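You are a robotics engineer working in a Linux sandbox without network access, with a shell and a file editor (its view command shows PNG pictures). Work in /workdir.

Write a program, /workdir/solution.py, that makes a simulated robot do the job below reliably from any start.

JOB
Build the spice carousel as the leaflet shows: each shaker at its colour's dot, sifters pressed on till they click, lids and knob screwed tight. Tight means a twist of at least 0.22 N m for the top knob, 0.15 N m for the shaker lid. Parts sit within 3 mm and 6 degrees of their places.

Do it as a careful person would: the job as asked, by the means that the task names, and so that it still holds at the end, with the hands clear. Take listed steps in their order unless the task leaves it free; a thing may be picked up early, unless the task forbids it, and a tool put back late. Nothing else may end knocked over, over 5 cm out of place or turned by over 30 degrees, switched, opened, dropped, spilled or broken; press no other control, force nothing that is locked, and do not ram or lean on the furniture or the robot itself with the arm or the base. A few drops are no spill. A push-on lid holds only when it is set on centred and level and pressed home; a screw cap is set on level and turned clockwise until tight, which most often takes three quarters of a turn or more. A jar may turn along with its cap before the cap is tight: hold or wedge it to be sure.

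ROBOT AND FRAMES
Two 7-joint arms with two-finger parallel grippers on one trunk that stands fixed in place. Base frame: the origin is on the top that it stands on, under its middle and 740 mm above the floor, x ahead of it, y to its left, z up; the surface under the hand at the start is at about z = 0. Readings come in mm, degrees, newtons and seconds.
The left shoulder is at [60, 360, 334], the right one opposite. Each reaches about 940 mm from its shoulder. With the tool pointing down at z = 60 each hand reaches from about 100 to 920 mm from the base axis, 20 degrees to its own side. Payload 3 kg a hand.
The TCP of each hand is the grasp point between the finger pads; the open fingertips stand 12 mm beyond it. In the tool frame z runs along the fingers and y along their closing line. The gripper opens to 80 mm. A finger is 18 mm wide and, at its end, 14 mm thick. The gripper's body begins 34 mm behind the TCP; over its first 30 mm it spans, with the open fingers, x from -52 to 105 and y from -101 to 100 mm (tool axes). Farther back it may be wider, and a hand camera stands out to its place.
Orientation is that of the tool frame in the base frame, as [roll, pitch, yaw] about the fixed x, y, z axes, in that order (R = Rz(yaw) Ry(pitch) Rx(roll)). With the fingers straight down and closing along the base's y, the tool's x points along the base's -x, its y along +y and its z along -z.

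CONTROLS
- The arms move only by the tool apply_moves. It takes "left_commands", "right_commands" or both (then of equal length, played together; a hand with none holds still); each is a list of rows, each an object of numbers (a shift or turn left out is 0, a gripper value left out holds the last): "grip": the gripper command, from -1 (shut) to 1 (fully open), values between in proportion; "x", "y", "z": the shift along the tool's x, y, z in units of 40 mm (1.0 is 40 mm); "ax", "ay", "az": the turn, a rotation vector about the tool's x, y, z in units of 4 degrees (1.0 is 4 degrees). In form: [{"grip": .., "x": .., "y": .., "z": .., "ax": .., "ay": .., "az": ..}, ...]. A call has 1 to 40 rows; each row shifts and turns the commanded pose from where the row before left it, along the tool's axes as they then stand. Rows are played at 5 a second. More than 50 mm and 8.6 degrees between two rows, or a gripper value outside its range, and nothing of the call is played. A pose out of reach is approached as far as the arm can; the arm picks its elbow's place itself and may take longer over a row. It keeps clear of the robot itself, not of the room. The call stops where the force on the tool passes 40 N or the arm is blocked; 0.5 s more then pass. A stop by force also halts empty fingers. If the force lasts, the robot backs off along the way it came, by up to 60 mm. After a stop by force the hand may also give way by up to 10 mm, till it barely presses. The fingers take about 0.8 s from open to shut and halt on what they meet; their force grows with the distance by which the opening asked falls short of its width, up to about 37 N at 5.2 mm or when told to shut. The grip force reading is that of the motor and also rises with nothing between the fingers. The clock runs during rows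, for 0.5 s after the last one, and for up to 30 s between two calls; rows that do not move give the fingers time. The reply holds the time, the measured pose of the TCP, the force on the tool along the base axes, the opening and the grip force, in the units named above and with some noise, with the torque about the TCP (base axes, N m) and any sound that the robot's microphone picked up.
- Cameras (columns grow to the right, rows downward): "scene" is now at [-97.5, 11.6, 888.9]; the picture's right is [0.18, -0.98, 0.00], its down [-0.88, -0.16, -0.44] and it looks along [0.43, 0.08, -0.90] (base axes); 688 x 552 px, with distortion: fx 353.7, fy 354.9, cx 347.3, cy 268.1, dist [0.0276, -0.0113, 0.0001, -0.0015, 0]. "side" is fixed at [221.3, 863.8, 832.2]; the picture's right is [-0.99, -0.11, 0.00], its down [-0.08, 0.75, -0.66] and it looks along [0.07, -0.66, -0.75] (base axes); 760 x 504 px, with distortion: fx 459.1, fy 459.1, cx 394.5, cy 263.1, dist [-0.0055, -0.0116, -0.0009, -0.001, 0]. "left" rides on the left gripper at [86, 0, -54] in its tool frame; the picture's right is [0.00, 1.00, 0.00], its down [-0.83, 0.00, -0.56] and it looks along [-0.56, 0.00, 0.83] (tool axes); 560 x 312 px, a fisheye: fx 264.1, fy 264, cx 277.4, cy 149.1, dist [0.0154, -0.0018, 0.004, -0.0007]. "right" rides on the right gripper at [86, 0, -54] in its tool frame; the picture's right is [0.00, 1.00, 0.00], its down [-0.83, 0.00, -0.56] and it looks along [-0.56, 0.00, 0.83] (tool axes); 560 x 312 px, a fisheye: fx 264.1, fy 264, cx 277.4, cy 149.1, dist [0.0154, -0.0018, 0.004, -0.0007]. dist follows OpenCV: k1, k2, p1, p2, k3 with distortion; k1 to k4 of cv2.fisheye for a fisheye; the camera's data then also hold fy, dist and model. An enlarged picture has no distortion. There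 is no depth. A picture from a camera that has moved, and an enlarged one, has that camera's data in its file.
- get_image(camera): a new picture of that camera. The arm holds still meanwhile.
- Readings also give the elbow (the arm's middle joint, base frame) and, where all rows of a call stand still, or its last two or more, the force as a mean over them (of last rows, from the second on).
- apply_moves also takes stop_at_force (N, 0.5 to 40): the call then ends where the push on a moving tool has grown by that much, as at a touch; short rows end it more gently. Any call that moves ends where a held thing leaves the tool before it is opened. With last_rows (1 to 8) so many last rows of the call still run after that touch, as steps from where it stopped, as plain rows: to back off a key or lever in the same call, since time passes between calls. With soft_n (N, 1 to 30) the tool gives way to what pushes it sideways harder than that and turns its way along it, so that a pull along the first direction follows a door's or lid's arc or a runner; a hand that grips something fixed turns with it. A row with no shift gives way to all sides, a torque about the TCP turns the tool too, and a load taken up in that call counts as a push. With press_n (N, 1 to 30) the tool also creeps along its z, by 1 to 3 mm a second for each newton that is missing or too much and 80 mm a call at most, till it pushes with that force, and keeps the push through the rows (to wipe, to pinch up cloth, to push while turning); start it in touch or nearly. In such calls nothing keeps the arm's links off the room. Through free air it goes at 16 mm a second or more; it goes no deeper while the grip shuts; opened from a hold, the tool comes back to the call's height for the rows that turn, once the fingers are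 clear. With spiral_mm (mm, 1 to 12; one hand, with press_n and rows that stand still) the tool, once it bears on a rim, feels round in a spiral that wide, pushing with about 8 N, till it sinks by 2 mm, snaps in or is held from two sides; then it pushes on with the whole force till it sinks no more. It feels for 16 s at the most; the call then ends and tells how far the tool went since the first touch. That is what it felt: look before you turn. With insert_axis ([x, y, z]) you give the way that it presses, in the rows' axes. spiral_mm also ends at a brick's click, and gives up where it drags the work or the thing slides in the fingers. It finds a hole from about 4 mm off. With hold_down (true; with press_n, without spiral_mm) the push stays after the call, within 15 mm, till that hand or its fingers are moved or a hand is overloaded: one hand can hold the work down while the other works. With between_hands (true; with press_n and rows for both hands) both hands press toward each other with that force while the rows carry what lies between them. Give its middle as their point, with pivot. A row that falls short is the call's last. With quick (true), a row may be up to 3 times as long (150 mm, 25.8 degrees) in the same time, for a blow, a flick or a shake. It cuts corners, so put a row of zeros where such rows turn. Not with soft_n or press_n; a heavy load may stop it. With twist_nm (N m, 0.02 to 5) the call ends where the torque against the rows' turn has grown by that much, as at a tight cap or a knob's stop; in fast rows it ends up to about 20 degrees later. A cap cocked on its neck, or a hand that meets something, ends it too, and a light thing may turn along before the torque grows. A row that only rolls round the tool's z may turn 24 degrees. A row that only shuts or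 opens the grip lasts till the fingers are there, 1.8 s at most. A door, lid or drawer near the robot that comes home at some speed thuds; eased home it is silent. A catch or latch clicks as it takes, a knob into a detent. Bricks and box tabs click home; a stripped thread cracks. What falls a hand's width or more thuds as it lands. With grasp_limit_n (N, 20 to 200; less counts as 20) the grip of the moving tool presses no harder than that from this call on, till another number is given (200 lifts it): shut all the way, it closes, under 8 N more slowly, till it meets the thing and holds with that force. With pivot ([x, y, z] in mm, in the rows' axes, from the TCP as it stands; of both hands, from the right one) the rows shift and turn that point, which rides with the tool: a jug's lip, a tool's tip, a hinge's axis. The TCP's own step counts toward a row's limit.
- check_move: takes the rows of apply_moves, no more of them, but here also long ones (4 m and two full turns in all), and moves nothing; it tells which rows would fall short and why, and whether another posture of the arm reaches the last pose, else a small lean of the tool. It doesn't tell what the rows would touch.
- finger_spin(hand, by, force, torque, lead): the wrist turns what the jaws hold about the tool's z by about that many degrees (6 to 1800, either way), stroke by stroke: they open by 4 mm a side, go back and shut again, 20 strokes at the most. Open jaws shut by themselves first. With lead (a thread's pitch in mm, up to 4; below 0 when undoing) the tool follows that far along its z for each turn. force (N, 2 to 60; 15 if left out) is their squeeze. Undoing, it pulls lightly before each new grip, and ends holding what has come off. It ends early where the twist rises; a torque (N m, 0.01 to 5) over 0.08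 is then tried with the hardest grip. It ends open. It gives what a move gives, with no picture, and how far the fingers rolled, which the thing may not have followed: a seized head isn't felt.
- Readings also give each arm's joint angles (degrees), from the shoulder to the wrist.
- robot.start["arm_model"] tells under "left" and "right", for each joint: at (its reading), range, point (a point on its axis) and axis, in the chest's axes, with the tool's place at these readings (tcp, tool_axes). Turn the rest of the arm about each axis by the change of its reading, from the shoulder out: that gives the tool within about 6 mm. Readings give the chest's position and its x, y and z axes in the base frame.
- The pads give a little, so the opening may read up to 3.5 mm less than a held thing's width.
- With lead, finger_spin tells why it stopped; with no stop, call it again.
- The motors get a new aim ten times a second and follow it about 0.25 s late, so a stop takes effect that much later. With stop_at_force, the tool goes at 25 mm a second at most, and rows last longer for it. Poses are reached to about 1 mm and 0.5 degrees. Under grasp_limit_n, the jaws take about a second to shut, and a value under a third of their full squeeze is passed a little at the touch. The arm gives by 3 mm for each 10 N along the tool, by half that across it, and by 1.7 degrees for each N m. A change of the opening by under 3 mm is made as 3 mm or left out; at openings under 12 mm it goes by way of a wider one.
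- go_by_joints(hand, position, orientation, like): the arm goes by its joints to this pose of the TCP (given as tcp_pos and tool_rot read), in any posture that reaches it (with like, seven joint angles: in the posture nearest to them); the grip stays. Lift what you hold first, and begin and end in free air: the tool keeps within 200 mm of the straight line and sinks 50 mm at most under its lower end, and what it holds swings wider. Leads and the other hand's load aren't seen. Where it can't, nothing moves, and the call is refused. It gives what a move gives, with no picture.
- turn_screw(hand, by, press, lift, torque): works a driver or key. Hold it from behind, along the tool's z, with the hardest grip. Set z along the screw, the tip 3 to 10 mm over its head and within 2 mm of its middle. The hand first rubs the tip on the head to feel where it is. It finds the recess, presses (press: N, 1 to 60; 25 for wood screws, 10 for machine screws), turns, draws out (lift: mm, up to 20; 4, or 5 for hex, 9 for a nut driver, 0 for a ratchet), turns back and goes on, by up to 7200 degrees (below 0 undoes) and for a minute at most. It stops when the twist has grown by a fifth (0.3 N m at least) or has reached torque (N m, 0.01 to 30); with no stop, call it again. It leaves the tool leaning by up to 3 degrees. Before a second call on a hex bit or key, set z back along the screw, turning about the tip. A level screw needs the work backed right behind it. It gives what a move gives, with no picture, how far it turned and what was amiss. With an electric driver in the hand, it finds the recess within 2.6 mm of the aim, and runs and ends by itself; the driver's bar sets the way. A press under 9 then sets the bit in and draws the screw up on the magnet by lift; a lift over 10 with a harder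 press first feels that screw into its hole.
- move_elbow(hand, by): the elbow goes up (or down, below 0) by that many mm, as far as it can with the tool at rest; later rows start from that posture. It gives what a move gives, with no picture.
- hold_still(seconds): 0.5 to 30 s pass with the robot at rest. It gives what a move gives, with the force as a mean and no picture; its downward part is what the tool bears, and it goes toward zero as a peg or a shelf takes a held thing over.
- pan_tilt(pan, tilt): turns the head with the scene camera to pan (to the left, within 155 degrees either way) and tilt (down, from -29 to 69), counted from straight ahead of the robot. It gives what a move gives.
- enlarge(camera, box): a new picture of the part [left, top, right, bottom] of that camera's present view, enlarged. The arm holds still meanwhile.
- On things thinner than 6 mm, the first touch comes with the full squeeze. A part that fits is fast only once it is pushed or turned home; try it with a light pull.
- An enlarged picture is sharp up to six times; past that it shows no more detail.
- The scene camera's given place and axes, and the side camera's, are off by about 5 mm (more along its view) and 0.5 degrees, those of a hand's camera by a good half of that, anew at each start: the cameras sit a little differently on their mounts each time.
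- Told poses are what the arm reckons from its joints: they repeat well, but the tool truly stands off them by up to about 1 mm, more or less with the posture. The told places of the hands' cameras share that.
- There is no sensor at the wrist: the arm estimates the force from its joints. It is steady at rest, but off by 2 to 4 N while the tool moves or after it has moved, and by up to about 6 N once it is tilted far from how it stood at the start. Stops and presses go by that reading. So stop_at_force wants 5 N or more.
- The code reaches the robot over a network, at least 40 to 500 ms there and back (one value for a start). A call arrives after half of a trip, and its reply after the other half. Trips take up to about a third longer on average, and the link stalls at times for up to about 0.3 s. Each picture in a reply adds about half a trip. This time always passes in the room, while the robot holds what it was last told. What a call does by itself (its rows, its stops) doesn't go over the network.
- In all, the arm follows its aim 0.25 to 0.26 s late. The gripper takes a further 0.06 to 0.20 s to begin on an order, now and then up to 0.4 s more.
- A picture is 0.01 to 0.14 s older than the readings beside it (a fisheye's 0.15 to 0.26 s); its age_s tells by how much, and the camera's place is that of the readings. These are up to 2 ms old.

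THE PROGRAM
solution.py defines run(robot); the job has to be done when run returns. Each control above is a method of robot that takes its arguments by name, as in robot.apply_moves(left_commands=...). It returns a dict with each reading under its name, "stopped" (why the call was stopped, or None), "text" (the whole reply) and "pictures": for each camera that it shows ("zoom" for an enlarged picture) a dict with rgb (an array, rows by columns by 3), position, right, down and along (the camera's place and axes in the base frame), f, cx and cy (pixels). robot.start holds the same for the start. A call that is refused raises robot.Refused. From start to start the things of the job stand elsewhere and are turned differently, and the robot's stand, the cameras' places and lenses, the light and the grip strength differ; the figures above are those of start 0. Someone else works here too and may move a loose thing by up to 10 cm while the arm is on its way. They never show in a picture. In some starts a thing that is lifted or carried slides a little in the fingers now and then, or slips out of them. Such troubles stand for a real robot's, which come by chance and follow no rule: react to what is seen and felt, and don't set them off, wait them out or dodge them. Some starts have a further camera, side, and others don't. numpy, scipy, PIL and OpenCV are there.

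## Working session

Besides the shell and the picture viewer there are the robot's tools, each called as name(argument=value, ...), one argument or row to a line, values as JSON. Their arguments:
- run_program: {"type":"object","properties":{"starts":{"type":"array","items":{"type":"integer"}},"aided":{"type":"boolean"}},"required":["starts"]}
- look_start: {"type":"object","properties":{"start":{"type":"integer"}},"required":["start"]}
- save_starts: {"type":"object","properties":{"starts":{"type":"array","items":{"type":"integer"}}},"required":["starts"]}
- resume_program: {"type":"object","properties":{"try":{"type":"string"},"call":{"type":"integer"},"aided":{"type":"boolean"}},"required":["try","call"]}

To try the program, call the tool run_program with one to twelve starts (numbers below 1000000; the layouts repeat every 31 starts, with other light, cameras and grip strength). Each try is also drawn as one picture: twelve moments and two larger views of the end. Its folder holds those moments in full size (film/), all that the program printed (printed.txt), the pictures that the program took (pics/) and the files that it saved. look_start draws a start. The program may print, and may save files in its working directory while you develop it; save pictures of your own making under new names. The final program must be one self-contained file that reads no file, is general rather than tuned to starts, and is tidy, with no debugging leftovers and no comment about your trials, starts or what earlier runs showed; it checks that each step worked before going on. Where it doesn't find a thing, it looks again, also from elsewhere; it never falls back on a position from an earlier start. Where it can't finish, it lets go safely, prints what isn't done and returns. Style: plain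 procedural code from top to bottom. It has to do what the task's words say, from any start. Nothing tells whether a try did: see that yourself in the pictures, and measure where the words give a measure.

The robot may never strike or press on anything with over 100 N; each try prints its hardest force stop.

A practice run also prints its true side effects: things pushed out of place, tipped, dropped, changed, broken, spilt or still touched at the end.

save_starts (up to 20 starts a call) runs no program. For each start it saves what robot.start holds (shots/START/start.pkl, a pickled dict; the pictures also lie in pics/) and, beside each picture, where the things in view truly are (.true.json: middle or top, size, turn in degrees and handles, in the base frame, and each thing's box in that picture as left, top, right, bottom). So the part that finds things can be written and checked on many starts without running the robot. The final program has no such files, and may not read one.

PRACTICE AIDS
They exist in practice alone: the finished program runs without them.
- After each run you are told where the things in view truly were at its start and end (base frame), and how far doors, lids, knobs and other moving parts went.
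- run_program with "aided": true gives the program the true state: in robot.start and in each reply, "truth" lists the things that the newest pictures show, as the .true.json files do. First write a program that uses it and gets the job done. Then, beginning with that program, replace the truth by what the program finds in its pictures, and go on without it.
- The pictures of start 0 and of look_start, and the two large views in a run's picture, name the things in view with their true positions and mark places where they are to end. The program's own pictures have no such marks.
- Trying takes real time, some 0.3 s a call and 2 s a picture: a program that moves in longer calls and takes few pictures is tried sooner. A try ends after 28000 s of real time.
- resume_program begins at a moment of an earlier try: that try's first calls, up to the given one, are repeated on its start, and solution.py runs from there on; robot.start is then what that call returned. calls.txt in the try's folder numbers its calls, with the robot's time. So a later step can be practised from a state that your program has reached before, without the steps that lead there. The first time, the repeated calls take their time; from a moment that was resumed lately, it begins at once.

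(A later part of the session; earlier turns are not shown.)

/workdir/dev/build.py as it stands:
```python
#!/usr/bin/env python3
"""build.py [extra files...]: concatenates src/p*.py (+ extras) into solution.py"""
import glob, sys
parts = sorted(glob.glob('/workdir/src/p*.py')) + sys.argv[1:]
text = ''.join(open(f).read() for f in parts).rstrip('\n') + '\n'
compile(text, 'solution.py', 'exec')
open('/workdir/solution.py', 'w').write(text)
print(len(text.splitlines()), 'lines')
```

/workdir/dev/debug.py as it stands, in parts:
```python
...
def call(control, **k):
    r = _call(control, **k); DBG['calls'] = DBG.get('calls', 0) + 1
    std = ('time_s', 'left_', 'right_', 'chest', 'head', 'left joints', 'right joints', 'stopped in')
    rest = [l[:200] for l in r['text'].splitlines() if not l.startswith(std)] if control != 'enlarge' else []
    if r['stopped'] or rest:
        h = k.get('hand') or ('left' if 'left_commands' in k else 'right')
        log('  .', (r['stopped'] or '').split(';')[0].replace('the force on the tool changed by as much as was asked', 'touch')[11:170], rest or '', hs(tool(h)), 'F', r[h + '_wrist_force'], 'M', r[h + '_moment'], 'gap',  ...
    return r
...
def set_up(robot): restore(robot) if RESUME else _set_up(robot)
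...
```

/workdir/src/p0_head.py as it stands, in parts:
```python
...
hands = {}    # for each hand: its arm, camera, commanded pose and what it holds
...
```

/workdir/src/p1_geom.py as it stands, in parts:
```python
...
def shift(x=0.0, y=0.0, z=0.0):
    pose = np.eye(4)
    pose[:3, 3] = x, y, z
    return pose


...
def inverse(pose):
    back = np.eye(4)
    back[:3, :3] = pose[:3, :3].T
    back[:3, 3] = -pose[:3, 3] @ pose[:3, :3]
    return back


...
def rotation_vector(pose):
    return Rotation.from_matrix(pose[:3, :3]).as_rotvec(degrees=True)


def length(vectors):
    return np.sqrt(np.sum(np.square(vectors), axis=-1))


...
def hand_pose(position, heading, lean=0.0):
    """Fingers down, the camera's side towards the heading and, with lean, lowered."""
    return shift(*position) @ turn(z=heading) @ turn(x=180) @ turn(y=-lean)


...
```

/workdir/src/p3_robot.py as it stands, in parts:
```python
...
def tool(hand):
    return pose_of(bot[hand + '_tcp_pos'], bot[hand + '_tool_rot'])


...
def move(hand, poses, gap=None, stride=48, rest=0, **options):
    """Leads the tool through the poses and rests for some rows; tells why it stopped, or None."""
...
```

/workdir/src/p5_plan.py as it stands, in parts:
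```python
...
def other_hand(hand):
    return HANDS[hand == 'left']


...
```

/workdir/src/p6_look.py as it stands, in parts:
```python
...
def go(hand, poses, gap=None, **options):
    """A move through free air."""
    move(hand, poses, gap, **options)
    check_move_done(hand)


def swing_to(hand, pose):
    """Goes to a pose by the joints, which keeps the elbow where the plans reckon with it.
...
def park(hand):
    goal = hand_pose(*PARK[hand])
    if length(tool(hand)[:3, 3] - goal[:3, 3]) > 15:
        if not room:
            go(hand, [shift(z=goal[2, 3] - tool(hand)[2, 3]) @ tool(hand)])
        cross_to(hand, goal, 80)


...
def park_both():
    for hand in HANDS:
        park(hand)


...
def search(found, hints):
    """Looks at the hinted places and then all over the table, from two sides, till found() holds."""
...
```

```bash
cd /workdir && dev/ev 018 200 16; ls start0/pics v | head -60
```

```text
== 018_start0 1917.8 c1253  END cpu 201 [('f
 355.4 c237   swing_to odd (250.0 313.8 191.4 h-40.0 l25.0) [ 62.  32.   9.  98.  27.  45. -88.]
1113.1 c732   swing_to odd (167.7 -127.7 268.8 h188.1 l-25.0) [ 46.  -1.  24. 129.  29.  60.  62.]
1151.6 c765   press_home -> False (336.3 206.5 124.4 h35.6 l13.8) F[-0.3, 0.5, 4.0] M[0.02, -0.19, -0.3] gap 34.5
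1217.0 c817    !! travel Setback('no clear way for the left hand')
1233.6 c826    !! travel Setback('no clear way for the left hand')
1245.6 c831    !! travel Setback('no clear way for the left hand')
1264.4 c840    !! travel Setback('no clear way for the left hand')
1275.5 c845    !! travel Setback('no clear way for the left hand')
1294.4 c854    !! travel Setback('no clear way for the left hand')
1316.2 c863    swing_to odd (208.4 -296.0 120.6 h20.0 l12.0) [ 56.  38.  21.  99.  -2.  44. -86.]
1316.2 c863    swing_to odd (208.4 -296.0 120.6 h20.0 l12.0) [ 56.  38.  21.  99.  -2.  44. -86.]
1316.2 c863    swing_to odd (208.4 -296.0 120.6 h20.0 l12.0) [ 56.  38.  21.  99.  -2.  44. -86.]
1316.2 c863    swing_to odd (208.4 -296.0 120.6 h20.0 l12.0) [ 56.  38.  21.  99.  -2.  44. -86.]
1472.8 c976   swing_to odd (404.8 7.2 208.8 h40.3 l0.1) [ 24.   1.  22. 137.  -0.  42. -94.]
1475.0 c977   swing_to odd (317.3 -50.1 238.8 h75.1 l-12.4) [ 32.   1.  28. 131. -11.  58. -38.]
1856.1 c1223    !! travel Setback('no clear way for the left hand')
== 018_start1 1586.6 c1047  END cpu 149 [('f
  84.2 c58   !! calibrate Setback('no part to check the camera on')
 294.0 c207   swing_to odd (319.7 304.7 198.0 h250.0 l-0.0) [ 57.  38.  15.  84. -11.  60.   4.]
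 294.0 c207   swing_to odd (319.7 304.7 198.0 h250.0 l-0.0) [ 57.  38.  15.  84. -11.  60.   4.]
 294.0 c207   swing_to odd (319.7 304.7 198.0 h250.0 l-0.0) [ 57.  38.  15.  84. -11.  60.   4.]
 908.3 c571   press_home -> False (336.1 226.2 119.0 h35.2 l11.7) F[-0.6, 1.1, 8.2] M[0.2, -0.28, 0.19] gap 35.1
 922.5 c585   press_home -> False (331.2 222.3 133.1 h34.9 l11.7) F[-2.3, -5.7, 17.0] M[-0.07, 0.09, -0.05] gap 0.0
 968.0 c623   press_home -> False (387.0 163.4 122.9 h43.3 l11.6) F[-0.2, -1.5, 8.0] M[0.34, -0.02, -0.01] gap 35.1
1092.1 c721    swing_to odd (169.5 -240.9 120.3 h50.0 l12.0) [ 68.  26.  11. 120.  10.  28. -62.]
1464.7 c976    swing_to odd (71.1 147.1 320.0 h240.0 l12.0) [ 88. -11.   2. 136.  -8.  45.  35.]
1464.7 c976    swing_to odd (71.1 147.1 320.0 h240.0 l12.0) [ 88. -11.   2. 136.  -8.  45.  35.]
1467.9 c978    !! travel Setback('the right hand has not got where it should')
1483.8 c987    swing_to odd (71.3 147.1 250.1 h240.0 l12.0) [145.  -8. -56. 140. -21.  36.  45.]
1486.4 c989    !! travel Setback('the right hand has not got where it should')
1502.1 c998    swing_to odd (71.3 147.0 249.9 h240.0 l12.0) [144.  -8. -54. 140. -21.  36.  45.]
1504.8 c1000    !! travel Setback('the right hand has not got where it should')
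1520.7 c1009    swing_to odd (71.1 146.9 250.2 h240.0 l12.0) [145.  -8. -56. 140. -21.  36.  46.]
== 018_start2  516.3 c296  END cpu 104 [('fo
 228.4 c135  swing_to odd (472.5 146.8 268.4 h209.8 l-25.1) [ 38.  -1. -18. 128.  20.  70.  40.]
 479.0 c281    !! travel Setback('no clear way for the right hand')
 483.9 c283    !! travel Setback('no clear way for the right hand')
 488.7 c285    !! travel Setback('no clear way for the right hand')
 493.4 c287    !! travel Setback('no clear way for the right hand')
 498.2 c289    !! travel Setback('no clear way for the right hand')
 502.7 c291    !! travel Setback('no clear way for the right hand')
 507.3 c293    !! travel Setback('no clear way for the right hand')
== 018_start3 1587.6 c1112  END cpu 115 [('f
 137.9 c104  swing_to odd (352.0 278.2 268.8 h-27.7 l-25.0) [ 68.  33.   4.  81. -29.  72. -70.]
 137.9 c104  swing_to odd (352.0 278.2 268.8 h-27.7 l-25.0) [ 68.  33.   4.  81. -29.  72. -70.]
 260.4 c195    swing_to odd (234.2 264.4 122.5 h-60.0 l12.0) [ 66.  30.   8. 112.  10.  30. -56.]
 260.4 c195    swing_to odd (234.2 264.4 122.5 h-60.0 l12.0) [ 66.  30.   8. 112.  10.  30. -56.]
 658.8 c435   swing_to odd (478.3 -480.4 268.8 h191.4 l-25.0) [  6.  -2. -18. 128. -10.  77. -19.]
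 741.9 c496   press_home -> False (297.0 114.5 122.8 h208.9 l14.3) F[1.0, -1.1, 0.7] M[0.06, 0.01, 0.27] gap 35.0
 919.4 c640    swing_to odd (306.6 191.5 201.8 h88.1 l28.1) [  62.   34.    8.   87.  -13.   86. -194.]
 919.4 c640    swing_to odd (306.6 191.5 201.8 h88.1 l28.1) [  62.   34.    8.   87.  -13.   86. -194.]
== 018_start5  386.1 c230  END cpu 72 [('foo
 346.5 c215    !! bring Setback('the ring does not sit in the fingers as it should')
 348.3 c216   !! recover Setback('no free spot for the ring')
 350.9 c217   !! recover Setback('no free spot for the ring')
 353.5 c218   !! recover Setback('no free spot for the ring')
 356.5 c219   !! recover Setback('no free spot for the ring')
 359.1 c220   !! recover Setback('no free spot for the ring')
 361.9 c221   !! recover Setback('no free spot for the ring')
 364.7 c222   !! recover Setback('no free spot for the ring')
 367.5 c223   !! recover Setback('no free spot for the ring')
 370.3 c224   !! recover Setback('no free spot for the ring')
 373.2 c225   !! recover Setback('no free spot for the ring')
 376.2 c226   !! recover Setback('no free spot for the ring')
 379.1 c227   !! recover Setback('no free spot for the ring')
 382.1 c228   !! recover Setback('no free spot for the ring')
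== 018_start6 2148.4 c1185  END cpu 125 [('f
  76.4 c46   !! calibrate Setback('the views of the sifter do not agree')
 402.8 c237    swing_to odd (280.7 317.5 124.0 h230.0 l-0.0) [ 35.  57.  51.  84. -48.  62.  46.]
 402.8 c237    swing_to odd (280.7 317.5 124.0 h230.0 l-0.0) [ 35.  57.  51.  84. -48.  62.  46.]
 415.4 c246    swing_to odd (323.6 355.8 188.2 h230.8 l-0.0) [ 39.  63.  56.  63. -49.  76.  38.]
1018.9 c540    !! travel Setback('no clear way for the right hand')
1096.2 c590   press_home -> False (265.7 54.3 123.1 h-64.0 l11.8) F[0.1, -0.7, 2.3] M[0.04, 0.11, -0.02] gap 35.1
1227.8 c676   press_home -> False (340.5 83.3 119.7 h-72.4 l11.7) F[0.5, -0.2, 3.5] M[0.03, 0.05, -0.11] gap 35.5
1356.0 c757   press_home -> False (258.3 182.3 123.0 h72.3 l12.0) F[-1.8, 2.1, 9.7] M[-0.08, -0.4, 0.28] gap 34.7
== 018_start7  451.1 c270  END cpu 82 [('foo
  87.6 c55   !! calibrate Setback('no part to check the camera on')
 329.9 c207    swing_to odd (263.4 339.0 118.7 h220.0 l-12.0) [ 35.  74.  67.  66. -56.  84.  54.]
 329.9 c207    swing_to odd (263.4 339.0 118.7 h220.0 l-12.0) [ 35.  74.  67.  66. -56.  84.  54.]
 329.9 c207    swing_to odd (263.4 339.0 118.7 h220.0 l-12.0) [ 35.  74.  67.  66. -56.  84.  54.]
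 329.9 c207    swing_to odd (263.4 339.0 118.7 h220.0 l-12.0) [ 35.  74.  67.  66. -56.  84.  54.]
 333.4 c209    !! travel Setback('the right hand has not got where it should')
 369.2 c228    swing_to odd (263.6 338.7 118.7 h220.0 l-12.0) [ 35.  74.  68.  66. -56.  84.  54.]
 369.2 c228    swing_to odd (263.6 338.7 118.7 h220.0 l-12.0) [ 35.  74.  68.  66. -56.  84.  54.]
 369.2 c228    swing_to odd (263.6 338.7 118.7 h220.0 l-12.0) [ 35.  74.  68.  66. -56.  84.  54.]
 369.2 c228    swing_to odd (263.6 338.7 118.7 h220.0 l-12.0) [ 35.  74.  68.  66. -56.  84.  54.]
 372.3 c230    !! travel Setback('the right hand has not got where it should')
 409.5 c249    swing_to odd (263.6 338.9 118.7 h220.0 l-12.0) [ 34.  74.  68.  66. -56.  84.  54.]
 409.5 c249    swing_to odd (263.6 338.9 118.7 h220.0 l-12.0) [ 34.  74.  68.  66. -56.  84.  54.]
 409.5 c249    swing_to odd (263.6 338.9 118.7 h220.0 l-12.0) [ 34.  74.  68.  66. -56.  84.  54.]
 409.5 c249    swing_to odd (263.6 338.9 118.7 h220.0 l-12.0) [ 34.  74.  68.  66. -56.  84.  54.]
 421.3 c257    !! travel Setback('no clear way for the right hand')
== 018_start8 1850.2 c1206  END cpu 133 [('f
1021.4 c646   press_home -> False (405.6 162.4 122.7 h41.3 l11.6) F[1.3, 0.7, 7.9] M[0.02, -0.11, 0.21] gap 34.8
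1095.1 c698   swing_to odd (256.8 -174.6 268.8 h242.5 l-25.0) [ 50.   3.  17. 130.  33.  35. 104.]
1135.6 c717    swing_to odd (286.2 201.1 200.9 h203.1 l28.0) [ 70.  14.  -1. 125. -46.  28.  85.]
start0/pics:
000_left.json
000_left.png
000_right.json
000_right.png
000_scene.json
000_scene.png
000_side.json
000_side.png

v:
a.png
b.png
g0.png
g1.png
g2.png
g3.png
```

View /workdir/start0/pics/000_scene.png

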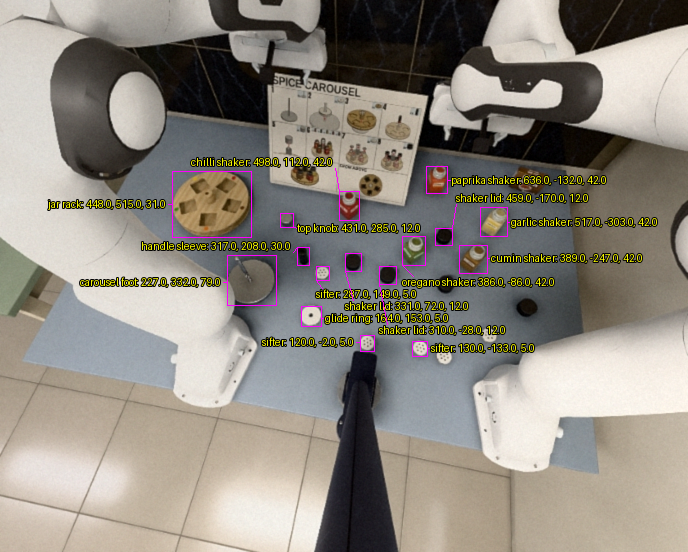

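```bash
cd /workdir && grep -a -n -B14 "no clear way" runs/018_start2/log.txt | head -40 | cut -c1-230; echo; grep -a -B10 "no clear way" runs/018_start0/log.txt | head -30 | cut -c1-230; echo ; grep -a -B6 "no clear way" runs/018_start6/log.txt | head -30 | cut -c1-230
```

```text
92- 435.1 c254   locate -> e068 foot (158.4 190.7 -0.9 y0.0 t0.0) was (157.6 191.0 0.5 y0.0 t0.0) w 0.67
93- 440.8 c258   fit_in_hand -> e069 foot reach 2 shift [-1.  -0.   2.2] turn [ 0.  -1.1  0. ] w 0.72
94- 443.1 c259  take -> (150.9 178.3 196.8 h60.0 l-12.1) F[-0.6, -0.5, -12.6] M[0.2, -0.04, 0.06] gap 9.8
95- 443.1 c259  bring right
96- 450.0 c265   fit_in_hand -> e070 foot reach 2 shift [ 0.1  0.1 -0.4] turn [ 0.  -0.2  0. ] w 0.71
97- 452.8 c267   fit_in_hand -> e071 foot reach 2 shift [-0.  -0.   0.6] turn [-0.  -0.2 -0. ] w 0.73
98- 456.1 c269  bring -> stroke 0 over 0.1 off [0.4 0.5] (319.8 139.6 128.2 h59.9 l-12.6) F[-0.4, 0.9, -8.0] M[-0.12, -0.03, 0.51] gap 9.8 J [  59.   18.    3.  133.   -5.   16. -174.]
99- 466.7 c274  take_in -> e072 foot(320,139) shaker(430,4) lid(363,-49) lid(241,-9) sleeve(399,269) sifter(169,61) knob(402,321) | 22 loose
100- 470.2 c276  take_in -> e073 foot(320,139) shaker(430,4) lid(363,-49) lid(241,-9) sleeve(399,269) sifter(169,61) knob(402,321) | 22 loose
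101- 470.2 c276  fit_next =========== ring
102- 479.0 c281   take_in -> e074 rack(269,582) ring(205,362) sleeve(398,269) | 21 loose
103- 479.0 c281   open_seats -> 1
104- 479.0 c281   plan_carry -> ring [204.6 362.1   0.5] ('right', '(204.6 362.1 16.2 h-30.0 l25.0)', '(320.3 139.1 14.3 y0.0 t0.0)')
105- 479.0 c281   take right ring
106: 479.0 c281    !! travel Setback('no clear way for the right hand')
107- 479.0 c281  recover 
108- 479.0 c281  fit_next =========== ring
109- 483.9 c283   take_in -> e075 rack(269,582) ring(204,362) sleeve(397,270) | 21 loose
110- 483.9 c283   open_seats -> 1
111- 483.9 c283   plan_carry -> ring [204.5 361.9   0.5] ('right', '(204.5 361.9 16.2 h-30.0 l25.0)', '(320.3 139.1 14.3 y0.0 t0.0)')
112- 483.9 c283   take right ring
113: 483.9 c283    !! travel Setback('no clear way for the right hand')
114- 483.9 c283  recover 
115- 483.9 c283  fit_next =========== ring
116- 488.7 c285   take_in -> e076 rack(269,582) ring(204,362) sleeve(398,270) | 21 loose
117- 488.7 c285   open_seats -> 1
118- 488.7 c285   plan_carry -> ring [204.4 361.9   0.7] ('right', '(204.4 361.9 16.2 h-30.0 l25.0)', '(320.3 139.1 14.3 y0.0 t0.0)')
119- 488.7 c285   take right ring
120: 488.7 c285    !! travel Setback('no clear way for the right hand')
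121- 488.7 c285  recover 
122- 488.7 c285  fit_next =========== ring
123- 493.4 c287   take_in -> e077 rack(269,582) ring(204,362) sleeve(397,270) | 21 loose
124- 493.4 c287   open_seats -> 1
125- 493.4 c287   plan_carry -> ring [204.2 362.1   0.5] ('right', '(204.2 362.1 16.2 h-30.0 l25.0)', '(320.3 139.1 14.3 y0.0 t0.0)')
126- 493.4 c287   take right ring
127: 493.4 c287    !! travel Setback('no clear way for the right hand')
128- 493.4 c287  recover 
129- 493.4 c287  fit_next =========== ring
130- 498.2 c289   take_in -> e078 rack(269,582) ring(205,362) sleeve(397,270) | 21 loose
131- 498.2 c289   open_seats -> 1

1196.6 c800    fit_in_hand -> e170 sifter reach 2 shift [ 0.1 -0.  -0. ] turn [-0.   0.1 -0. ] w 0.76
1199.3 c802   bring -> stroke 0 over 3.8 off [-0.3  0.1] (386.2 145.7 123.0 h44.7 l12.2) F[0.2, 0.4, 3.5] M[-0.06, -0.19, -0.21] gap 34.8 J [  32.    0.   -0.  155.   24.   30. -125.]
1205.2 c809     .  ['heard: snap'] (387.1 145.2 119.4 h44.7 l12.2) F [-5.2, 1.1, 23.2] M [0.19, 0.03, -0.28] gap 34.8
1206.1 c810   press_home -> True (386.8 145.3 119.5 h44.6 l12.2) F[0.7, -0.4, 4.0] M[0.1, -0.11, -0.28] gap 34.8
1208.8 c813   locate -> e171 sifter (386.4 145.1 103.7 y4.7 t0.0) was (386.4 145.7 104.1 y4.7 t0.0) w 0.73
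1208.8 c813  fit_next =========== sifter
1217.0 c817   take_in -> e172 lid(284,-394) lid(311,-185) sifter(194,-301) | 6 loose
1217.0 c817   open_seats -> 1
1217.0 c817   plan_carry -> sifter [ 194.4 -300.9    0.1] ('left', '(194.4 -300.9 15.0 h20.0 l12.0)', '(270.1 96.9 104.8 y-137.8 t0.0)')
1217.0 c817   take left sifter
1217.0 c817    !! travel Setback('no clear way for the left hand')
1217.0 c817  recover 
1217.0 c817  fit_next =========== sifter
1229.6 c824   take_in -> e173 lid(310,-184) lid(282,-394) sifter(193,-301) | 6 loose
1229.6 c824   open_seats -> 1
1229.6 c824   plan_carry -> sifter [ 193.5 -300.8    0.2] ('left', '(193.5 -300.8 15.0 h20.0 l12.0)', '(270.1 96.9 104.8 y-137.8 t0.0)')
1229.6 c824   take left sifter
1233.6 c826    !! travel Setback('no clear way for the left hand')
1233.6 c826  recover 
1233.6 c826  fit_next =========== sifter
1245.6 c831   take_in -> e174 lid(311,-185) lid(284,-394) sifter(195,-301) | 6 loose
1245.6 c831   open_seats -> 1
1245.6 c831   plan_carry -> sifter [ 194.7 -301.     0.2] ('left', '(194.7 -301.0 15.0 h20.0 l12.0)', '(270.1 96.9 104.8 y-137.8 t0.0)')
1245.6 c831   take left sifter
1245.6 c831    !! travel Setback('no clear way for the left hand')
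1245.6 c831  recover 
1245.6 c831  fit_next =========== sifter
1259.5 c838   take_in -> e175 lid(282,-394) lid(310,-184) sifter(193,-301) | 6 loose
1259.5 c838   open_seats -> 1
1259.5 c838   plan_carry -> sifter [ 193.5 -300.6    0.3] ('left', '(193.5 -300.6 15.0 h20.0 l12.0)', '(270.1 96.9 104.8 y-137.8 t0.0)')

1001.4 c532   plan_carry -> sifter [187.4 -14.6   0.4] ('right', '(187.4 -14.6 16.4 h-80.0 l28.0)', '(256.2 180.0 104.8 y112.0 t0.0)')
1001.4 c532   take right sifter
1010.5 c535    locate -> e123 sifter (188.1 -14.8 0.2 y0.0 t0.0) was (187.4 -14.6 0.4 y0.0 t0.0) w 0.82
1016.3 c539    fit_in_hand -> e124 sifter reach 2 shift [-0.7 -0.3  0.3] turn [-0.   0.1  0. ] w 0.78
1018.9 c540   take -> (194.0 -44.2 78.9 h-80.2 l27.9) F[-1.1, -0.8, -2.2] M[0.11, -0.19, 0.0] gap 34.7
1018.9 c540   bring right
1018.9 c540    !! travel Setback('no clear way for the right hand')
```

```bash
cd /workdir && for s in 0 1 2 3 5 6 7 8; do grep -a "choose_site" runs/018_start$s/log.txt; done; cat runs/018_start3/printed.txt | tail -5; ls runs/018_start3 | grep -v "^e[0-9]\|^state" ; ls shots
```

```text
 233.3 c153  choose_site -> [320. 140.   0.] foot [227.5 332.8   0.3]
 129.3 c91  choose_site -> [320. 160.   0.] foot [319.6 304.7   0.7]
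 265.3 c154  choose_site -> [320. 140.   0.] foot [157.9 191.1   0.7]
 128.9 c99  choose_site -> [356.5 146.9   0. ] foot [356.5 146.9   1. ]
 164.9 c105  choose_site -> [340. 200.   0.] foot [225.8 216.7   0.4]
 186.4 c115  choose_site -> [280. 120.   0.] foot [344.2 181.5   1.2]
 135.5 c88  choose_site -> [340. 180.   0.] foot [384.9 213.9   0.8]
 164.1 c106  choose_site -> [340. 160.   0.] foot [274.9 275.3   0.2]
calls.txt
film
film.png
log.txt
pics
printed.txt
solution.py
0
1
10
11
12
13
14
15
2
3
4
5
6
7
8
9
```

```bash
cd /workdir && grep -a -B7 -A10 "!!" runs/017_start4/log.txt | cut -c1-250 | head -90
```

```text
  60.4 c48  calibrate right
  66.0 c49   swing_to -> (500.4 353.1 334.7 h181.2 l-12.4) want (500.4 353.1 334.5 h181.1 l-12.5) err 0.2 J [  2. -11.  -1. 128.   0.  75.   2.]
  68.5 c50   swing_to -> (289.8 700.3 400.2 h240.0 l0.0) want (290.0 700.0 400.0 h240.0 l-0.0) err 0.4 J [-55. -26.  -1. 135.  -0.  71.   4.]
  71.7 c52   swing_to -> (519.6 -251.1 268.3 h193.5 l-25.1) want (519.3 -251.3 268.8 h193.3 l-25.0) err 0.6 J [  9.   6.   4. 118.  -0.  81.   0.]
  72.9 c54   take_in -> e018 shaker(444,-246) shaker(490,-104) shaker(523,-261) shaker(600,-336) lid(394,-96) lid(426,-429) lid(380,-260) | 20 loose
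  77.1 c55   swing_to -> (467.1 -225.0 269.1 h-66.6 l-25.0) want (467.2 -225.1 268.8 h-66.7 l-25.0) err 0.4 J [ 25. -14.   1. 145. -31.  55. -68.]
  78.2 c57   take_in -> e019 shaker(442,-237) shaker(522,-252) shaker(489,-95) shaker(506,-6) shaker(599,-327) lid(433,3) lid(424,-421) | 19 loose
  78.2 c57   !! calibrate Setback('no part to check the camera on')
  78.2 c57  recover 
  78.2 c57  calibrate right
  83.8 c58   swing_to -> (459.9 29.8 268.9 h224.2 l-25.1) want (460.3 29.7 268.8 h224.2 l-25.0) err 0.4 J [41. 21.  4. 97. -1. 87.  1.]
  85.0 c60   take_in -> e020 foot(383,127) shaker(491,-104) shaker(508,-17) lid(435,-6) lid(396,-96) lid(376,-174) sifter(292,-7) sifter(210,-1) knob(517,247) | 19 loose
  89.8 c61   swing_to -> (451.4 5.2 175.7 h-54.1 l0.1) want (451.2 5.6 175.2 h-54.2 l-0.0) err 0.7 J [ 40.  11.   3. 130.  -1.  39. -82.]
  91.0 c63   locate -> e021 lid (433.5 -1.4 6.3 y0.0 t0.0) was (435.0 -6.1 1.3 y0.0 t0.0) w 0.77
  92.7 c64   swing_to -> (418.6 -17.6 118.5 h-54.1 l-15.2) want (418.8 -17.8 119.0 h-54.2 l-15.0) err 0.6 J [ 45.  14.   1. 135. -26.  36. -58.]
  93.9 c66   locate -> e022 lid (433.2 -0.0 5.6 y0.0 t0.0) was (435.0 -6.1 1.3 y0.0 t0.0) w 0.77
  96.4 c68   swing_to -> (435.0 -6.4 175.3 h255.6 l-14.7) want (435.0 -6.1 175.2 h255.8 l-15.0) err 0.3 J [ 45.  14.   0. 124.  -9.  56. -24.]
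  97.6 c70   locate -> e023 lid (435.2 -4.1 6.1 y0.0 t0.0) was (435.0 -6.1 1.3 y0.0 t0.0) w 0.71
--
 300.3 c217    swing_to -> (289.3 700.2 400.1 h240.2 l-0.1) want (290.0 700.0 400.0 h240.0 l-0.0) err 0.7 J [-55. -26.  -1. 135.  -0.  71.   4.]
 303.6 c219    swing_to -> (260.1 -98.5 123.7 h230.0 l-0.1) want (259.9 -98.7 124.0 h230.0 l-0.0) err 0.4 J [ 51. -10.   2. 169.   1.  21.   2.]
 305.1 c221    locate -> e062 sleeve (261.1 -98.9 -0.3 y0.0 t0.0) was (259.9 -98.7 0.5 y0.0 t0.0) w 0.78
 309.1 c225    fit_in_hand -> e063 sleeve reach 2 shift [ 0.   0.2 -0. ] turn [ 0.  -0.1 -0. ] w 0.67
 310.8 c226   take -> (261.4 -98.5 125.2 h230.1 l0.3) F[3.3, -0.9, -1.2] M[0.16, 0.16, -0.15] gap 25.9
 310.8 c226   bring right
 313.4 c228      . ght hand): the held thing left the tool ['heard: thud', 'stopped (right hand): the held thing left the tool; the commanded pose is now the measured one'] (299.5 11.3 202.3 h230.1 l0.2) F [1.4, -0.9, -1.5] M [0.26, -0.04, -0.06] gap
 313.4 c228    !! swing_to Setback('the sleeve has slipped out of the fingers')
 313.4 c228  recover 
 313.4 c228  fit_next =========== sleeve
 315.2 c229   swing_to -> (319.6 42.5 268.5 h237.0 l-24.8) want (320.1 43.3 268.8 h237.2 l-25.0) err 1.0 J [ 56.   7.   2. 117.   0.  81.   0.]
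 316.3 c231   take_in -> e064 lid(391,-95) lid(430,-6) lid(368,-182) sleeve(297,-5) sifter(134,-68) sifter(208,-1) | 17 loose
 318.8 c233   take_in -> e065 shaker(503,-16) lid(391,-95) lid(368,-182) lid(430,-6) sleeve(297,-5) sifter(134,-68) sifter(208,-2) | 17 loose
 318.8 c233   open_seats -> 1
 318.8 c233   plan_carry -> sleeve [297.1  -4.7   0.3] ('right', '(297.1 -4.7 54.0 h240.0 l-0.0)', '(318.7 159.6 85.3 y0.0 t0.0)')
 318.8 c233   take right sleeve
 322.8 c234    swing_to -> (297.5 -5.1 123.6 h240.1 l-0.0) want (297.1 -4.7 124.0 h240.0 l-0.0) err 0.7 J [ 54.   4.   2. 151.  -1.  25.  -3.]
 324.5 c236    locate -> e066 sleeve (296.9 -3.6 8.3 y0.0 t0.0) was (297.1 -4.7 0.3 y0.0 t0.0) w 0.75
--
 710.0 c457   take right shaker
 713.8 c458    swing_to -> (579.7 -335.2 144.9 h194.1 l12.1) want (579.7 -334.8 144.5 h194.2 l12.0) err 0.6 J [  5.  10.  -2. 141.   9.  16. -19.]
 714.9 c460    locate -> e114 shaker (594.1 -330.7 0.1 y-25.5 t0.0) was (593.8 -331.2 -1.3 y-25.8 t0.0) w 0.79
 719.5 c464    fit_in_hand -> e115 shaker reach 2 shift [-2.5 -0.   0.3] turn [ 0.  -0.8 -0.3] w 0.65
 721.2 c465   take -> (581.1 -333.8 144.5 h194.2 l12.0) F[1.8, 0.6, -2.5] M[0.03, 0.01, -0.09] gap 34.8
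 721.2 c465   bring right
 723.3 c466      . row 3 (right hand): the held thing left the tool ['heard: thud'] (581.1 -333.6 222.3 h194.2 l12.0) F [1.9, -1.1, -0.1] M [0.19, 0.05, -0.16] gap 12.1
 723.3 c466    !! travel Setback('the shaker has slipped out of the fingers')
 723.3 c466  recover 
 723.3 c466  fit_next =========== shaker
 725.2 c467   swing_to -> (598.7 -299.5 269.2 h242.9 l-24.8) want (598.4 -299.7 268.8 h242.9 l-25.0) err 0.5 J [ 11.  12.   2. 112. -20.  74. -42.]
 726.3 c469   take_in -> e116 shaker(584,-333) lid(422,-424) lid(394,-200) lid(370,-259) lid(452,-33) | 12 loose
 728.8 c471   take_in -> e117 shaker(583,-333) lid(422,-424) lid(371,-259) lid(396,-197) | 12 loose
 728.8 c471   open_seats -> garlic [0.17, 0.36, 0.06]
 728.8 c471   plan_carry -> shaker [ 583.3 -332.8   -1.6] ('right', '(583.3 -332.8 76.0 h165.2 l12.0)', '(266.1 121.0 29.3 y-143.3 t0.0)')
 728.8 c471   take right shaker
 732.9 c472    swing_to -> (569.0 -329.3 144.3 h165.2 l11.8) want (569.3 -329.1 144.5 h165.2 l12.0) err 0.4 J [  4.   9.  -2. 143. -11.  17.  28.]
 734.0 c474    locate -> e118 shaker (583.8 -332.4 0.5 y-15.1 t0.0) was (583.3 -332.8 -1.6 y-14.8 t0.0) w 0.79
--
 893.6 c614   swing_to -> (229.8 -157.3 268.1 h240.4 l-24.8) want (229.6 -157.0 268.8 h240.3 l-25.0) err 0.8 J [ 49.  -1.  20. 135.  35.  35. 103.]
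 894.8 c616   take_in -> e148 lid(355,-252) lid(367,-182) lid(389,-95) lid(428,-6) sifter(233,-330) sifter(211,-191) | 7 loose
 894.8 c616   open_seats -> 2
 894.8 c616   plan_carry -> sifter [ 211.3 -190.6    0.3] ('left', '(211.3 -190.6 15.0 h100.0 l12.0)', '(337.8 223.2 104.8 y72.2 t0.0)')
 894.8 c616   take left sifter
 900.5 c617    swing_to -> (208.8 -176.6 119.9 h100.0 l11.9) want (208.8 -176.3 119.9 h100.0 l12.0) err 0.3 J [ 74.  18.   1. 134.   4.  16.  -9.]
 901.6 c619    locate -> e149 sifter (211.8 -190.7 -0.9 y0.0 t0.0) was (211.3 -190.6 0.3 y0.0 t0.0) w 0.78
 905.5 c622    !! take Setback('the fingers have missed the sifter')
 905.5 c622  recover 
 907.9 c624  fit_next =========== sifter
 912.8 c626   swing_to -> (230.5 -157.1 268.9 h240.6 l-24.9) want (230.6 -157.6 268.8 h240.4 l-25.0) err 0.5 J [ 74.  -1.  -5. 135.  34.  35. 103.]
 913.9 c628   take_in -> e150 lid(355,-252) lid(367,-182) lid(390,-95) lid(429,-6) sifter(274,-219) sifter(233,-330) | 7 loose
 923.1 c629   swing_to -> (260.7 -182.9 269.1 h-69.7 l-25.0) want (260.8 -182.8 268.8 h-69.7 l-25.0) err 0.4 J [  65.    2.    4.  136.   -0.   17. -180.]
 924.3 c631   take_in -> e151 lid(355,-253) lid(367,-182) lid(390,-96) lid(430,-6) sifter(274,-219) sifter(233,-331) | 7 loose
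 924.3 c631   open_seats -> 2
 924.3 c631   plan_carry -> sifter [ 274.4 -219.3    0.2] ('left', '(274.4 -219.3 15.0 h110.0 l12.0)', '(337.8 223.2 104.8 y72.2 t0.0)')
 924.3 c631   take left sifter
 931.3 c632    swing_to -> (269.2 -205.4 119.5 h110.2 l12.2) want (269.4 -205.6 119.9 h110.0 l12.0) err 0.5 J [ 71.  24.  -1. 125.   1.  19.  -1.]
```

```bash
cd /workdir && cat > /tmp/an.py <<'E'
import re,glob,sys
kind=sys.argv[1]
for d in sorted(glob.glob('runs/017_*')+glob.glob('runs/018_*')):
    L=open(d+'/log.txt',errors='ignore').read().splitlines()
    for i,l in enumerate(L):
        m=re.search(r' take (left|right) %s'%kind,l)
        if m:
            out=[];hand=m.group(1)
            for k in L[i+1:i+45]:
                if 'fit_next' in k or ' take ' in k and '->' not in k: break
                a=re.search(r'fit_in_hand -> (e\d+) \w+ reach (\d+) shift (\[.*?\]) turn (\[.*?\]) w (\S+)',k)
                if a: out.append('%s%s%s'%(a.group(1) if not out else '',a.group(3).replace('  ',' '),'t%.1f'%float(a.group(4)[1:-1].split()[1])))
                a=re.search(r'locate -> e\d+ %s \((\S+) (\S+) (\S+)'%kind,k)
                if a and not out: z=a.group(3)
                a=re.search(r'bring -> stroke \d+ over (\S+) off (\[.*?\]) \(.* h(\S+) l(\S+)\)',k)
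                if a: out.append('OVER %s off %s h%s l%s'%a.groups())
                if 'spiral' in k or 'felt' in k: out.append('SP')
                a=re.search(r'press_home -> (\w+)',k)
                if a: out.append(a.group(1)[0])
            print(d[-1],hand[0],'z',z,' '.join(out))
E
python3 /tmp/an.py sifter | cut -c1-200
```

```text
1 r z -0.6 e051[-0.4 -0.  1. ]t-0.1 [-0.2 0.1 0.1]t-0.1 [ 0.  0. -0.1]t0.0 OVER -0.0 off [0.1 0.4] h239.9 l-0.0
4 r z -0.3 e126[-0.8 0.2 0.5]t0.1 [-0.1 -0.  0.1]t0.1 [ 0.1 -0.2 0. ]t-0.0 OVER 3.7 off [-0.   0.4] h184.7 l12.2 T
4 r z -0.4 e134[-0.5 -0.1 0.5]t0.4 [-0.1 0.1 -0. ]t-0.0 [ 0.1 -0. -0. ]t0.1 OVER 6.7 off [ 0.6 -0. ] h-31.1 l11.8 F T
4 l z -0.9 e142[-0.2 -0.1 1.2]t-0.2 [-0.  0.1 -0.2]t-0.1 [ 0.1 -0.  0. ]t0.0 OVER 3.6 off [-0.3 -0. ] h-41.0 l12.0 T
4 l z -0.9 
4 l z -1.2 e153[ 0.2 -0.1 1.2]t0.1 [-0.4 0.1 0.2]t-0.2 [ 0.1 -0. -0.1]t0.0 OVER 8.0 off [ 0.4 -0.1] h31.7 l11.7 F T
4 l z -1.0 e161[-0.3 -0.1 1.1]t0.1 [ 0.1 -0.  0. ]t-0.0 [ 0.1 -0.  0. ]t-0.0 [-0.  0.1 -0.1]t-0.0 [-10.  0.3  5.8]t2.0 OVER 3.8 off [-0.3 -0.2] h266.2 l28.2 T
6 r z -1.4 e032[-0.2 -0.2 1.8]t-0.5 [-0.5 0.  0.2]t-0.3 [ 0.3 -0. -0.2]t0.2 OVER -0.0 off [0.3 0.9] h220.1 l-0.1
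0 r z -0.0 e064[-0.1 -0.  0.5]t-0.1 [-0.3 0.1 0.4]t-0.1 [ 0. -0.2 -0. ]t0.1 OVER -0.3 off [-0.5 -0.2] h159.8 l-0.1
0 r z 0.1 e142[-0.4 -0.1 0.5]t-0.0 [-0.1 0.1 0.2]t0.1 [ 0.1 0. -0.1]t-0.0 OVER 3.7 off [0.3 0.6] h189.7 l12.0 T
0 r z -0.2 e150[-0.5 -0.1 0.7]t-0.0 [-0.6 0.  0.1]t-0.1 [ 0.1 -0. -0.1]t-0.0 OVER 3.8 off [-0.1  0.2] h-57.2 l27.9 T
0 l z -1.4 e158[0.3 0. 1.2]t0.2 [ 0.2 -0.1 1.5]t1.8 [-0.1 -0. -0.1]t-0.1 OVER 7.2 off [-0.1 -0.3] h35.6 l13.8 F T
0 l z -0.9 e166[-0.2 -0.1 1. ]t0.2 [-0.3 -0.1 0.2]t-0.1 [ 0.1 -0. -0. ]t0.1 OVER 3.8 off [-0.3  0.1] h44.7 l12.2 T
0 l z -0.9 
0 l z -0.9 
0 l z -0.9 
0 l z -0.9 
0 l z -0.9 
0 l z -0.9 
0 l z -0.8 e180[-0.4 -0.1 0.7]t0.1 [-0.1 0. -0.1]t-0.1 [-0.  0.  0.1]t-0.0 OVER 6.5 off [-0.3  0.1] h211.5 l12.0 T
1 r z -0.8 e052[-0.4 0.1 1.2]t-0.2 [-0.2 -0.  0.2]t-0.0 [0.1 0. 0. ]t0.0 OVER -0.1 off [0.2 0.4] h99.7 l0.1
1 r z -1.0 e130[0. 0.1 0.9]t0.0 [-0.3 -0.  0.3]t-0.1 [ 0.1 -0.1 -0.2]t0.1 OVER 7.7 off [0.2 0.7] h35.2 l12.0 F F
1 r z -0.9 e138[-0.2 0.1 1.1]t-0.1 [-0.2 0.  0.2]t-0.0 [ 0.1 0. -0.1]t0.0 OVER 7.2 off [0.9 0.5] h43.3 l12.1 F T
1 r z -1.1 e146[-0.1 0.1 1.2]t-0.0 [-0.1 -0.1 -0.1]t0.0 [-0. 0. -0.]t-0.0 OVER 4.1 off [-0.5  0.3] h259.1 l11.4 T
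1 l z -1.5 e154[-0.2 0.  1.5]t-0.1 [-0.4 0. -0. ]t-0.2 [ 0.2 -0.1 -0. ]t0.1 OVER 4.4 off [-0.3 -0.3] h-28.7 l12.0 T
1 l z -1.4 e162[-0. -0.  1.5]t-0.2 [-0.4 -0.1 0.3]t-0.1 [-0.1 0.  0. ]t-0.1 OVER -0.4 off [-0.3 -0.5] h49.8 l11.8
1 r z -1.0 e167[-0.3 0.2 1.4]t-0.1 [-0. -0.1 -0. ]t0.0 [ 0.1 -0.1 0. ]t0.1 OVER 6.2 off [-0.6  0.3] h187.9 l11.9 T
3 l z 0.1 e109[ 0.2 -0. -0. ]t-0.0 [ 0.3 -0.1 3.7]t2.1 [ 0.3 -0.1 3.7]t2.1 [ 0.1 -0. -0. ]t-0.0 [ 0.1 -0. -0. ]t-0.0 OVER 6.6 off [-0.  -0.7] h209.0 l14.3 F T
3 l z -0.2 e119[-0.9 -0.  0.5]t-0.1 [ 0. -0.1 -0.1]t-0.0 [0.1 0.1 0. ]t0.0 OVER 3.6 off [ 0.2 -0.3] h-6.9 l27.9 T
3 l z 0.0 e127[-0.3 0.1 0.1]t-0.0 [-0.1 -0.1 0.3]t-0.0 [-0.1 0.1 -0.1]t-0.1 OVER 5.8 off [ 0.5 -0. ] h25.2 l11.9 T
3 l z 0.1 e135[-0.6 -0.1 0.4]t-0.0 [-0.2 -0.1 0.2]t-0.1 [0.2 0.1 0. ]t0.2 OVER 3.8 off [-0.1  0.2] h-37.8 l12.3 T
3 r z -0.7 e143[-0.2 -0.1 0.8]t0.3 [-0.3 0.1 -0.1]t-0.1 [-0.3 0.1 -0.1]t-0.1 [-0.1 -0.  0.1]t-0.0 [-0.1 -0.  0.1]t-0.0 OVER 5.7 off [0.1 0.4] h89.6 l28.1 T
6 r z 0.3 e040[-0.3 -0.4 -0.1]t-0.1 [-0.4 -0.  0.2]t-0.2 [-0.4 -0.  0.2]t-0.2 [ 0.2 -0.  0. ]t0.2 OVER -0.5 off [ 1.  -0.2] h220.0 l-0.1
6 r z 0.2 e124[-0.7 -0.3 0.3]t0.1 [-0.2 0.  0.2]t0.0 [-0. 0. -0.]t-0.1 OVER -0.0 off [ 0.5 -0.7] h-79.9 l27.9
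6 l z -0.2 e129[-0.4 -0.  0.3]t-0.0 [-0.5 -0.  0.2]t-0.2 [-0.5 -0.  0.2]t-0.2 [ 0.2 0. -0.1]t0.1 OVER 6.3 off [ 0.1 -0.6] h-63.9 l12.1 F T
6 l z -0.2 e138[-0.4 -0.1 0.7]t-0.0 [-0.1 -0. -0.1]t-0.0 [ 0. -0.  0.1]t0.1 OVER 6.8 off [ 0.6 -0.1] h-1.0 l12.3 T
6 l z -0.4 e146[-0.3 0.  0.4]t0.0 [-0.1 -0.1 0.1]t-0.1 [ 0.2 0. -0.1]t0.1 OVER 6.6 off [ 0.  -0.6] h-72.3 l12.1 F T
6 l z -0.2 e154[-0.4 -0.1 0.4]t0.0 [-0.3 0.  0.2]t-0.1 [-0.2 0.  0.1]t-0.1 OVER 4.4 off [ 0.1 -0.3] h-16.8 l11.8 T
6 r z 0.2 e162[-0.2 -0.4 0.1]t0.0 [-0. 0. 0.]t0.1 [-7.4 -0.1 -2.7]t18.6 [-0. -0.  0.2]t0.0 [-0. -0.  0.2]t0.0 OVER 6.2 off [0.2 0.4] h72.2 l12.0 F T
8 r z -1.4 e126[-0.1 -0.2 1.4]t0.0 [-0.1 0.2 0.2]t0.0 [-0.1 -0.1 -0. ]t-0.1 OVER 3.9 off [ 0.3 -0.6] h256.9 l11.8 T
8 r z -1.0 e134[-0.1 -0.  1.3]t-0.1 [-0.3 -0.1 0.2]t-0.0 [-0.3 -0.1 0.2]t-0.0 [ 0.1 -0. -0.1]t0.0 OVER 4.0 off [-0.3  0.2] h-30.1 l12.1 T
8 r z -0.7 e143[-0.1 -0.1 1. ]t-0.1 [-0.4 -0.  0.3]t-0.1 [ 0. -0. 0.]t0.1 OVER 6.5 off [0.6 0.3] h41.3 l11.9 F T
8 l z 0.3 e151[-0.5 -0.2 -0. ]t0.0 [-0.3 0.1 0.1]t-0.1 [ 0.1 0.1 -0.1]t0.0 OVER 5.4 off [1.  0.1] h31.6 l11.8 T
8 r z -0.8 e159[-0.1 -0.2 1.1]t-0.1 [ 0.3 -0.  0.2]t0.3 [-0.3 0.1 0. ]t-0.1 OVER 7.0 off [0.7 0. ] h202.4 l28.2 T
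```

```bash
cd /workdir && cat > dev/probe2.py <<'E'


def run(robot):
    np.set_printoptions(precision=2, suppress=True, linewidth=200)
    set_up(robot)
    park_both()
    def err(h, g):
        o = tool(h)[:3, 3] - g[:3, 3]
        return '%5.2f %5.2f %5.2f r%.2f' % (*o, length(rotation_vector(inverse(g) @ tool(h))))
    for hand, pos, heading, lean in (('right', (330, 100, 260), 220, 12), ('right', (380, 150, 260), 40, 12), ('left', (280, 100, 260), -30, 28), ('left', (340, 200, 260), 70, 12)):
        for mode in ('asis', 'fixed', 'servo'):
            park(other_hand(hand))
            g = hand_pose(pos, heading, lean)
            swing_to(hand, shift(z=60) @ g); out = [err(hand, shift(z=60) @ g)]
            for z in (40, 12, 4):
                go(hand, [shift(z=z) @ g], stride=24, rest=2); out.append(err(hand, shift(z=z) @ g))
                if mode == 'fixed': hands[hand]['aim'] = shift(z=z) @ g
            if mode == 'servo':
                for k in range(3):
                    hands[hand]['aim'] = tool(hand)
                    go(hand, [shift(z=4) @ g], rest=2); out.append('s' + err(hand, shift(z=4) @ g))
            move(hand, [g], stride=3, stop_at_force=7); out.append('F' + err(hand, g))
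            call('hold_still', seconds=1); out.append('H' + err(hand, g))
            print(hand, mode, ' | '.join(out))
            go(hand, [shift(30, 20, 100) @ g])
E
python3 dev/build.py dev/probe2.py
```

```text
1721 lines
```

run_program(
  starts=[6],
)

```text
start 6: the program ran to its end; ended at 178 s after 106 calls; force stops 0; side effects: none; picture: runs/021_start6/film.png
truly, at the start (base frame, mm): carousel foot middle [344.0, 182.0, 79.0], turned -5.0 degrees; glide ring middle [485.0, 219.0, 5.0], turned -90.0 degrees; jar rack middle [395.0, 552.0, 31.0], turned -137.0 degrees; handle sleeve middle [281.0, 317.0, 30.0], turned -159.0 degrees; cumin shaker middle [419.0, -244.0, 42.0], turned 154.0 degrees; chilli shaker middle [419.0, -44.0, 42.0], turned 152.0 degrees; garlic shaker middle [614.0, -162.0, 42.0], turned 66.0 degrees; oregano shaker middle [513.0, -50.0, 42.0], turned 81.0 degrees; paprika shaker middle [500.0, -229.0, 42.0], turned -28.0 degrees; top knob middle [505.0, 317.0, 12.0], turned -104.0 degrees; sifter middle [347.0, 64.0, 5.0], turned -166.0 degrees; shaker lid middle [438.0, 65.0, 12.0], turned 35.0 degrees; sifter middle [244.0, -66.0, 5.0], turned 165.0 degrees; shaker lid middle [411.0, -121.0, 12.0], turned -109.0 degrees; sifter middle [155.0, -63.0, 5.0], turned -120.0 degrees; shaker lid middle [334.0, -86.0, 12.0], turned -80.0 degrees
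truly, at the end (base frame, mm): carousel foot middle [344.0, 182.0, 79.0], turned -5.0 degrees; glide ring middle [485.0, 219.0, 5.0], turned -90.0 degrees; jar rack middle [395.0, 552.0, 31.0], turned -137.0 degrees; handle sleeve middle [281.0, 317.0, 30.0], turned -159.0 degrees; cumin shaker middle [419.0, -244.0, 42.0], turned 154.0 degrees; chilli shaker middle [419.0, -44.0, 42.0], turned 152.0 degrees; garlic shaker middle [614.0, -162.0, 42.0], turned 66.0 degrees; oregano shaker middle [513.0, -50.0, 42.0], turned 81.0 degrees; paprika shaker middle [500.0, -229.0, 42.0], turned -28.0 degrees; top knob middle [505.0, 317.0, 12.0], turned -104.0 degrees; sifter middle [347.0, 64.0, 5.0], turned -166.0 degrees; shaker lid middle [438.0, 65.0, 12.0], turned 35.0 degrees; sifter middle [244.0, -66.0, 5.0], turned 165.0 degrees; shaker lid middle [411.0, -121.0, 12.0], turned -109.0 degrees; sifter middle [155.0, -63.0, 5.0], turned -120.0 degrees; shaker lid middle [334.0, -86.0, 12.0], turned -80.0 degrees
right asis -0.70  0.00 -0.20 r0.30 |  0.20  0.00  0.10 r0.16 |  0.10  0.10 -0.10 r0.16 |  0.20  0.20  0.30 r0.16 | F 0.00  0.10  0.40 r0.16 | H 0.00  0.10  0.40 r0.16
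right fixed -0.30 -0.30  0.10 r0.24 |  0.20 -0.10  0.10 r0.16 |  0.20 -0.10 -0.40 r0.16 |  0.20  0.00  0.10 r0.16 | F 0.10  0.20  0.10 r0.16 | H 0.20  0.30  0.30 r0.16
right servo  0.30 -0.30  0.10 r0.24 | -0.20 -0.10 -0.10 r0.16 |  0.20 -0.20  0.10 r0.16 |  0.00  0.00  0.40 r0.16 | s 0.10  0.00 -0.60 r0.32 | s-0.10 -0.20  0.40 r0.44 | s-0.10 -0.10  0.20 r0.16 | F 0.10  0.10 -0.20 r0.30 | H 0.10  0.10 -0.10 r0.30
right asis  0.00  0.10 -0.40 r0.24 | -0.30 -0.20  0.00 r0.20 |  0.00  0.20  0.30 r0.23 | -0.10  0.50 -0.40 r0.23 | F 0.00  0.30 -0.20 r0.23 | H 0.00  0.30  0.10 r0.29
right fixed -0.30  0.40  0.60 r0.10 | -0.20  0.00 -0.30 r0.14 | -0.30 -0.40 -0.40 r0.14 | -0.20  0.00  0.10 r0.14 | F-0.10  0.00  0.00 r0.14 | H-0.10  0.00  0.10 r0.14
right servo  0.00 -0.50  0.00 r0.10 |  0.00 -0.40  0.10 r0.14 | -0.10  0.40 -0.10 r0.10 |  0.20  0.60  0.00 r0.14 | s 0.20 -0.40  0.20 r0.36 | s 0.30 -0.40  0.00 r0.14 | s-0.80  0.20 -0.10 r0.14 | F 0.10  0.50 -0.20 r0.14 | H-0.20  0.60 -0.10 r0.14
left asis -0.40  0.10  0.00 r0.14 | -0.30 -0.10  0.10 r0.10 | -0.40 -0.10  0.20 r0.10 |  0.00 -0.10  0.10 r0.10 | F 0.10  0.00  0.10 r0.10 | H 0.10  0.00  0.10 r0.10
left fixed  0.00 -0.10  0.00 r0.10 |  0.50 -0.20  0.00 r0.00 | -0.10  0.00 -0.40 r0.00 |  0.20  0.00  0.20 r0.00 | F 0.00  0.00 -0.30 r0.00 | H 0.10  0.00 -0.20 r0.00
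left servo -0.30  0.40  0.10 r0.10 |  0.40 -0.20 -0.20 r0.00 | -0.40 -0.30 -0.10 r0.00 | -0.30  0.60  0.00 r0.00 | s 0.00 -0.50  0.20 r0.00 | s 0.00 -0.50  0.20 r0.00 | s 0.30  0.20  0.10 r0.00 | F 0.20  0.30 -0.20 r0.00 | H 0.20  0.30 -0.10 r0.00
left asis -0.20 -0.30  0.40 r0.31 | -0.30  0.60 -0.80 r0.57 |  0.50 -0.10  0.30 r0.14 |  0.20  0.00  0.10 r0.14 | F 0.20 -0.20  0.00 r0.14 | H 0.20 -0.20 -0.10 r0.14
left fixed -0.40 -0.30  0.50 r0.24 | -0.10 -0.20 -0.50 r0.14 | -0.20  0.60  0.30 r0.14 | -0.10  0.10  0.40 r0.14 | F 0.10  0.30 -0.10 r0.14 | H 0.20  0.30  0.10 r0.14
left servo -0.60 -0.20 -0.40 r0.10 | -0.20  0.00  0.40 r0.14 |  0.00 -0.20 -0.20 r0.14 |  0.10 -0.10  0.20 r0.14 | s 0.00  0.20  0.20 r0.36 | s-0.10  0.30  0.10 r0.14 | s 0.20 -0.10 -0.50 r0.14 | F-0.20 -0.10 -0.40 r0.14 | H-0.10 -0.10 -0.20 r0.14
```

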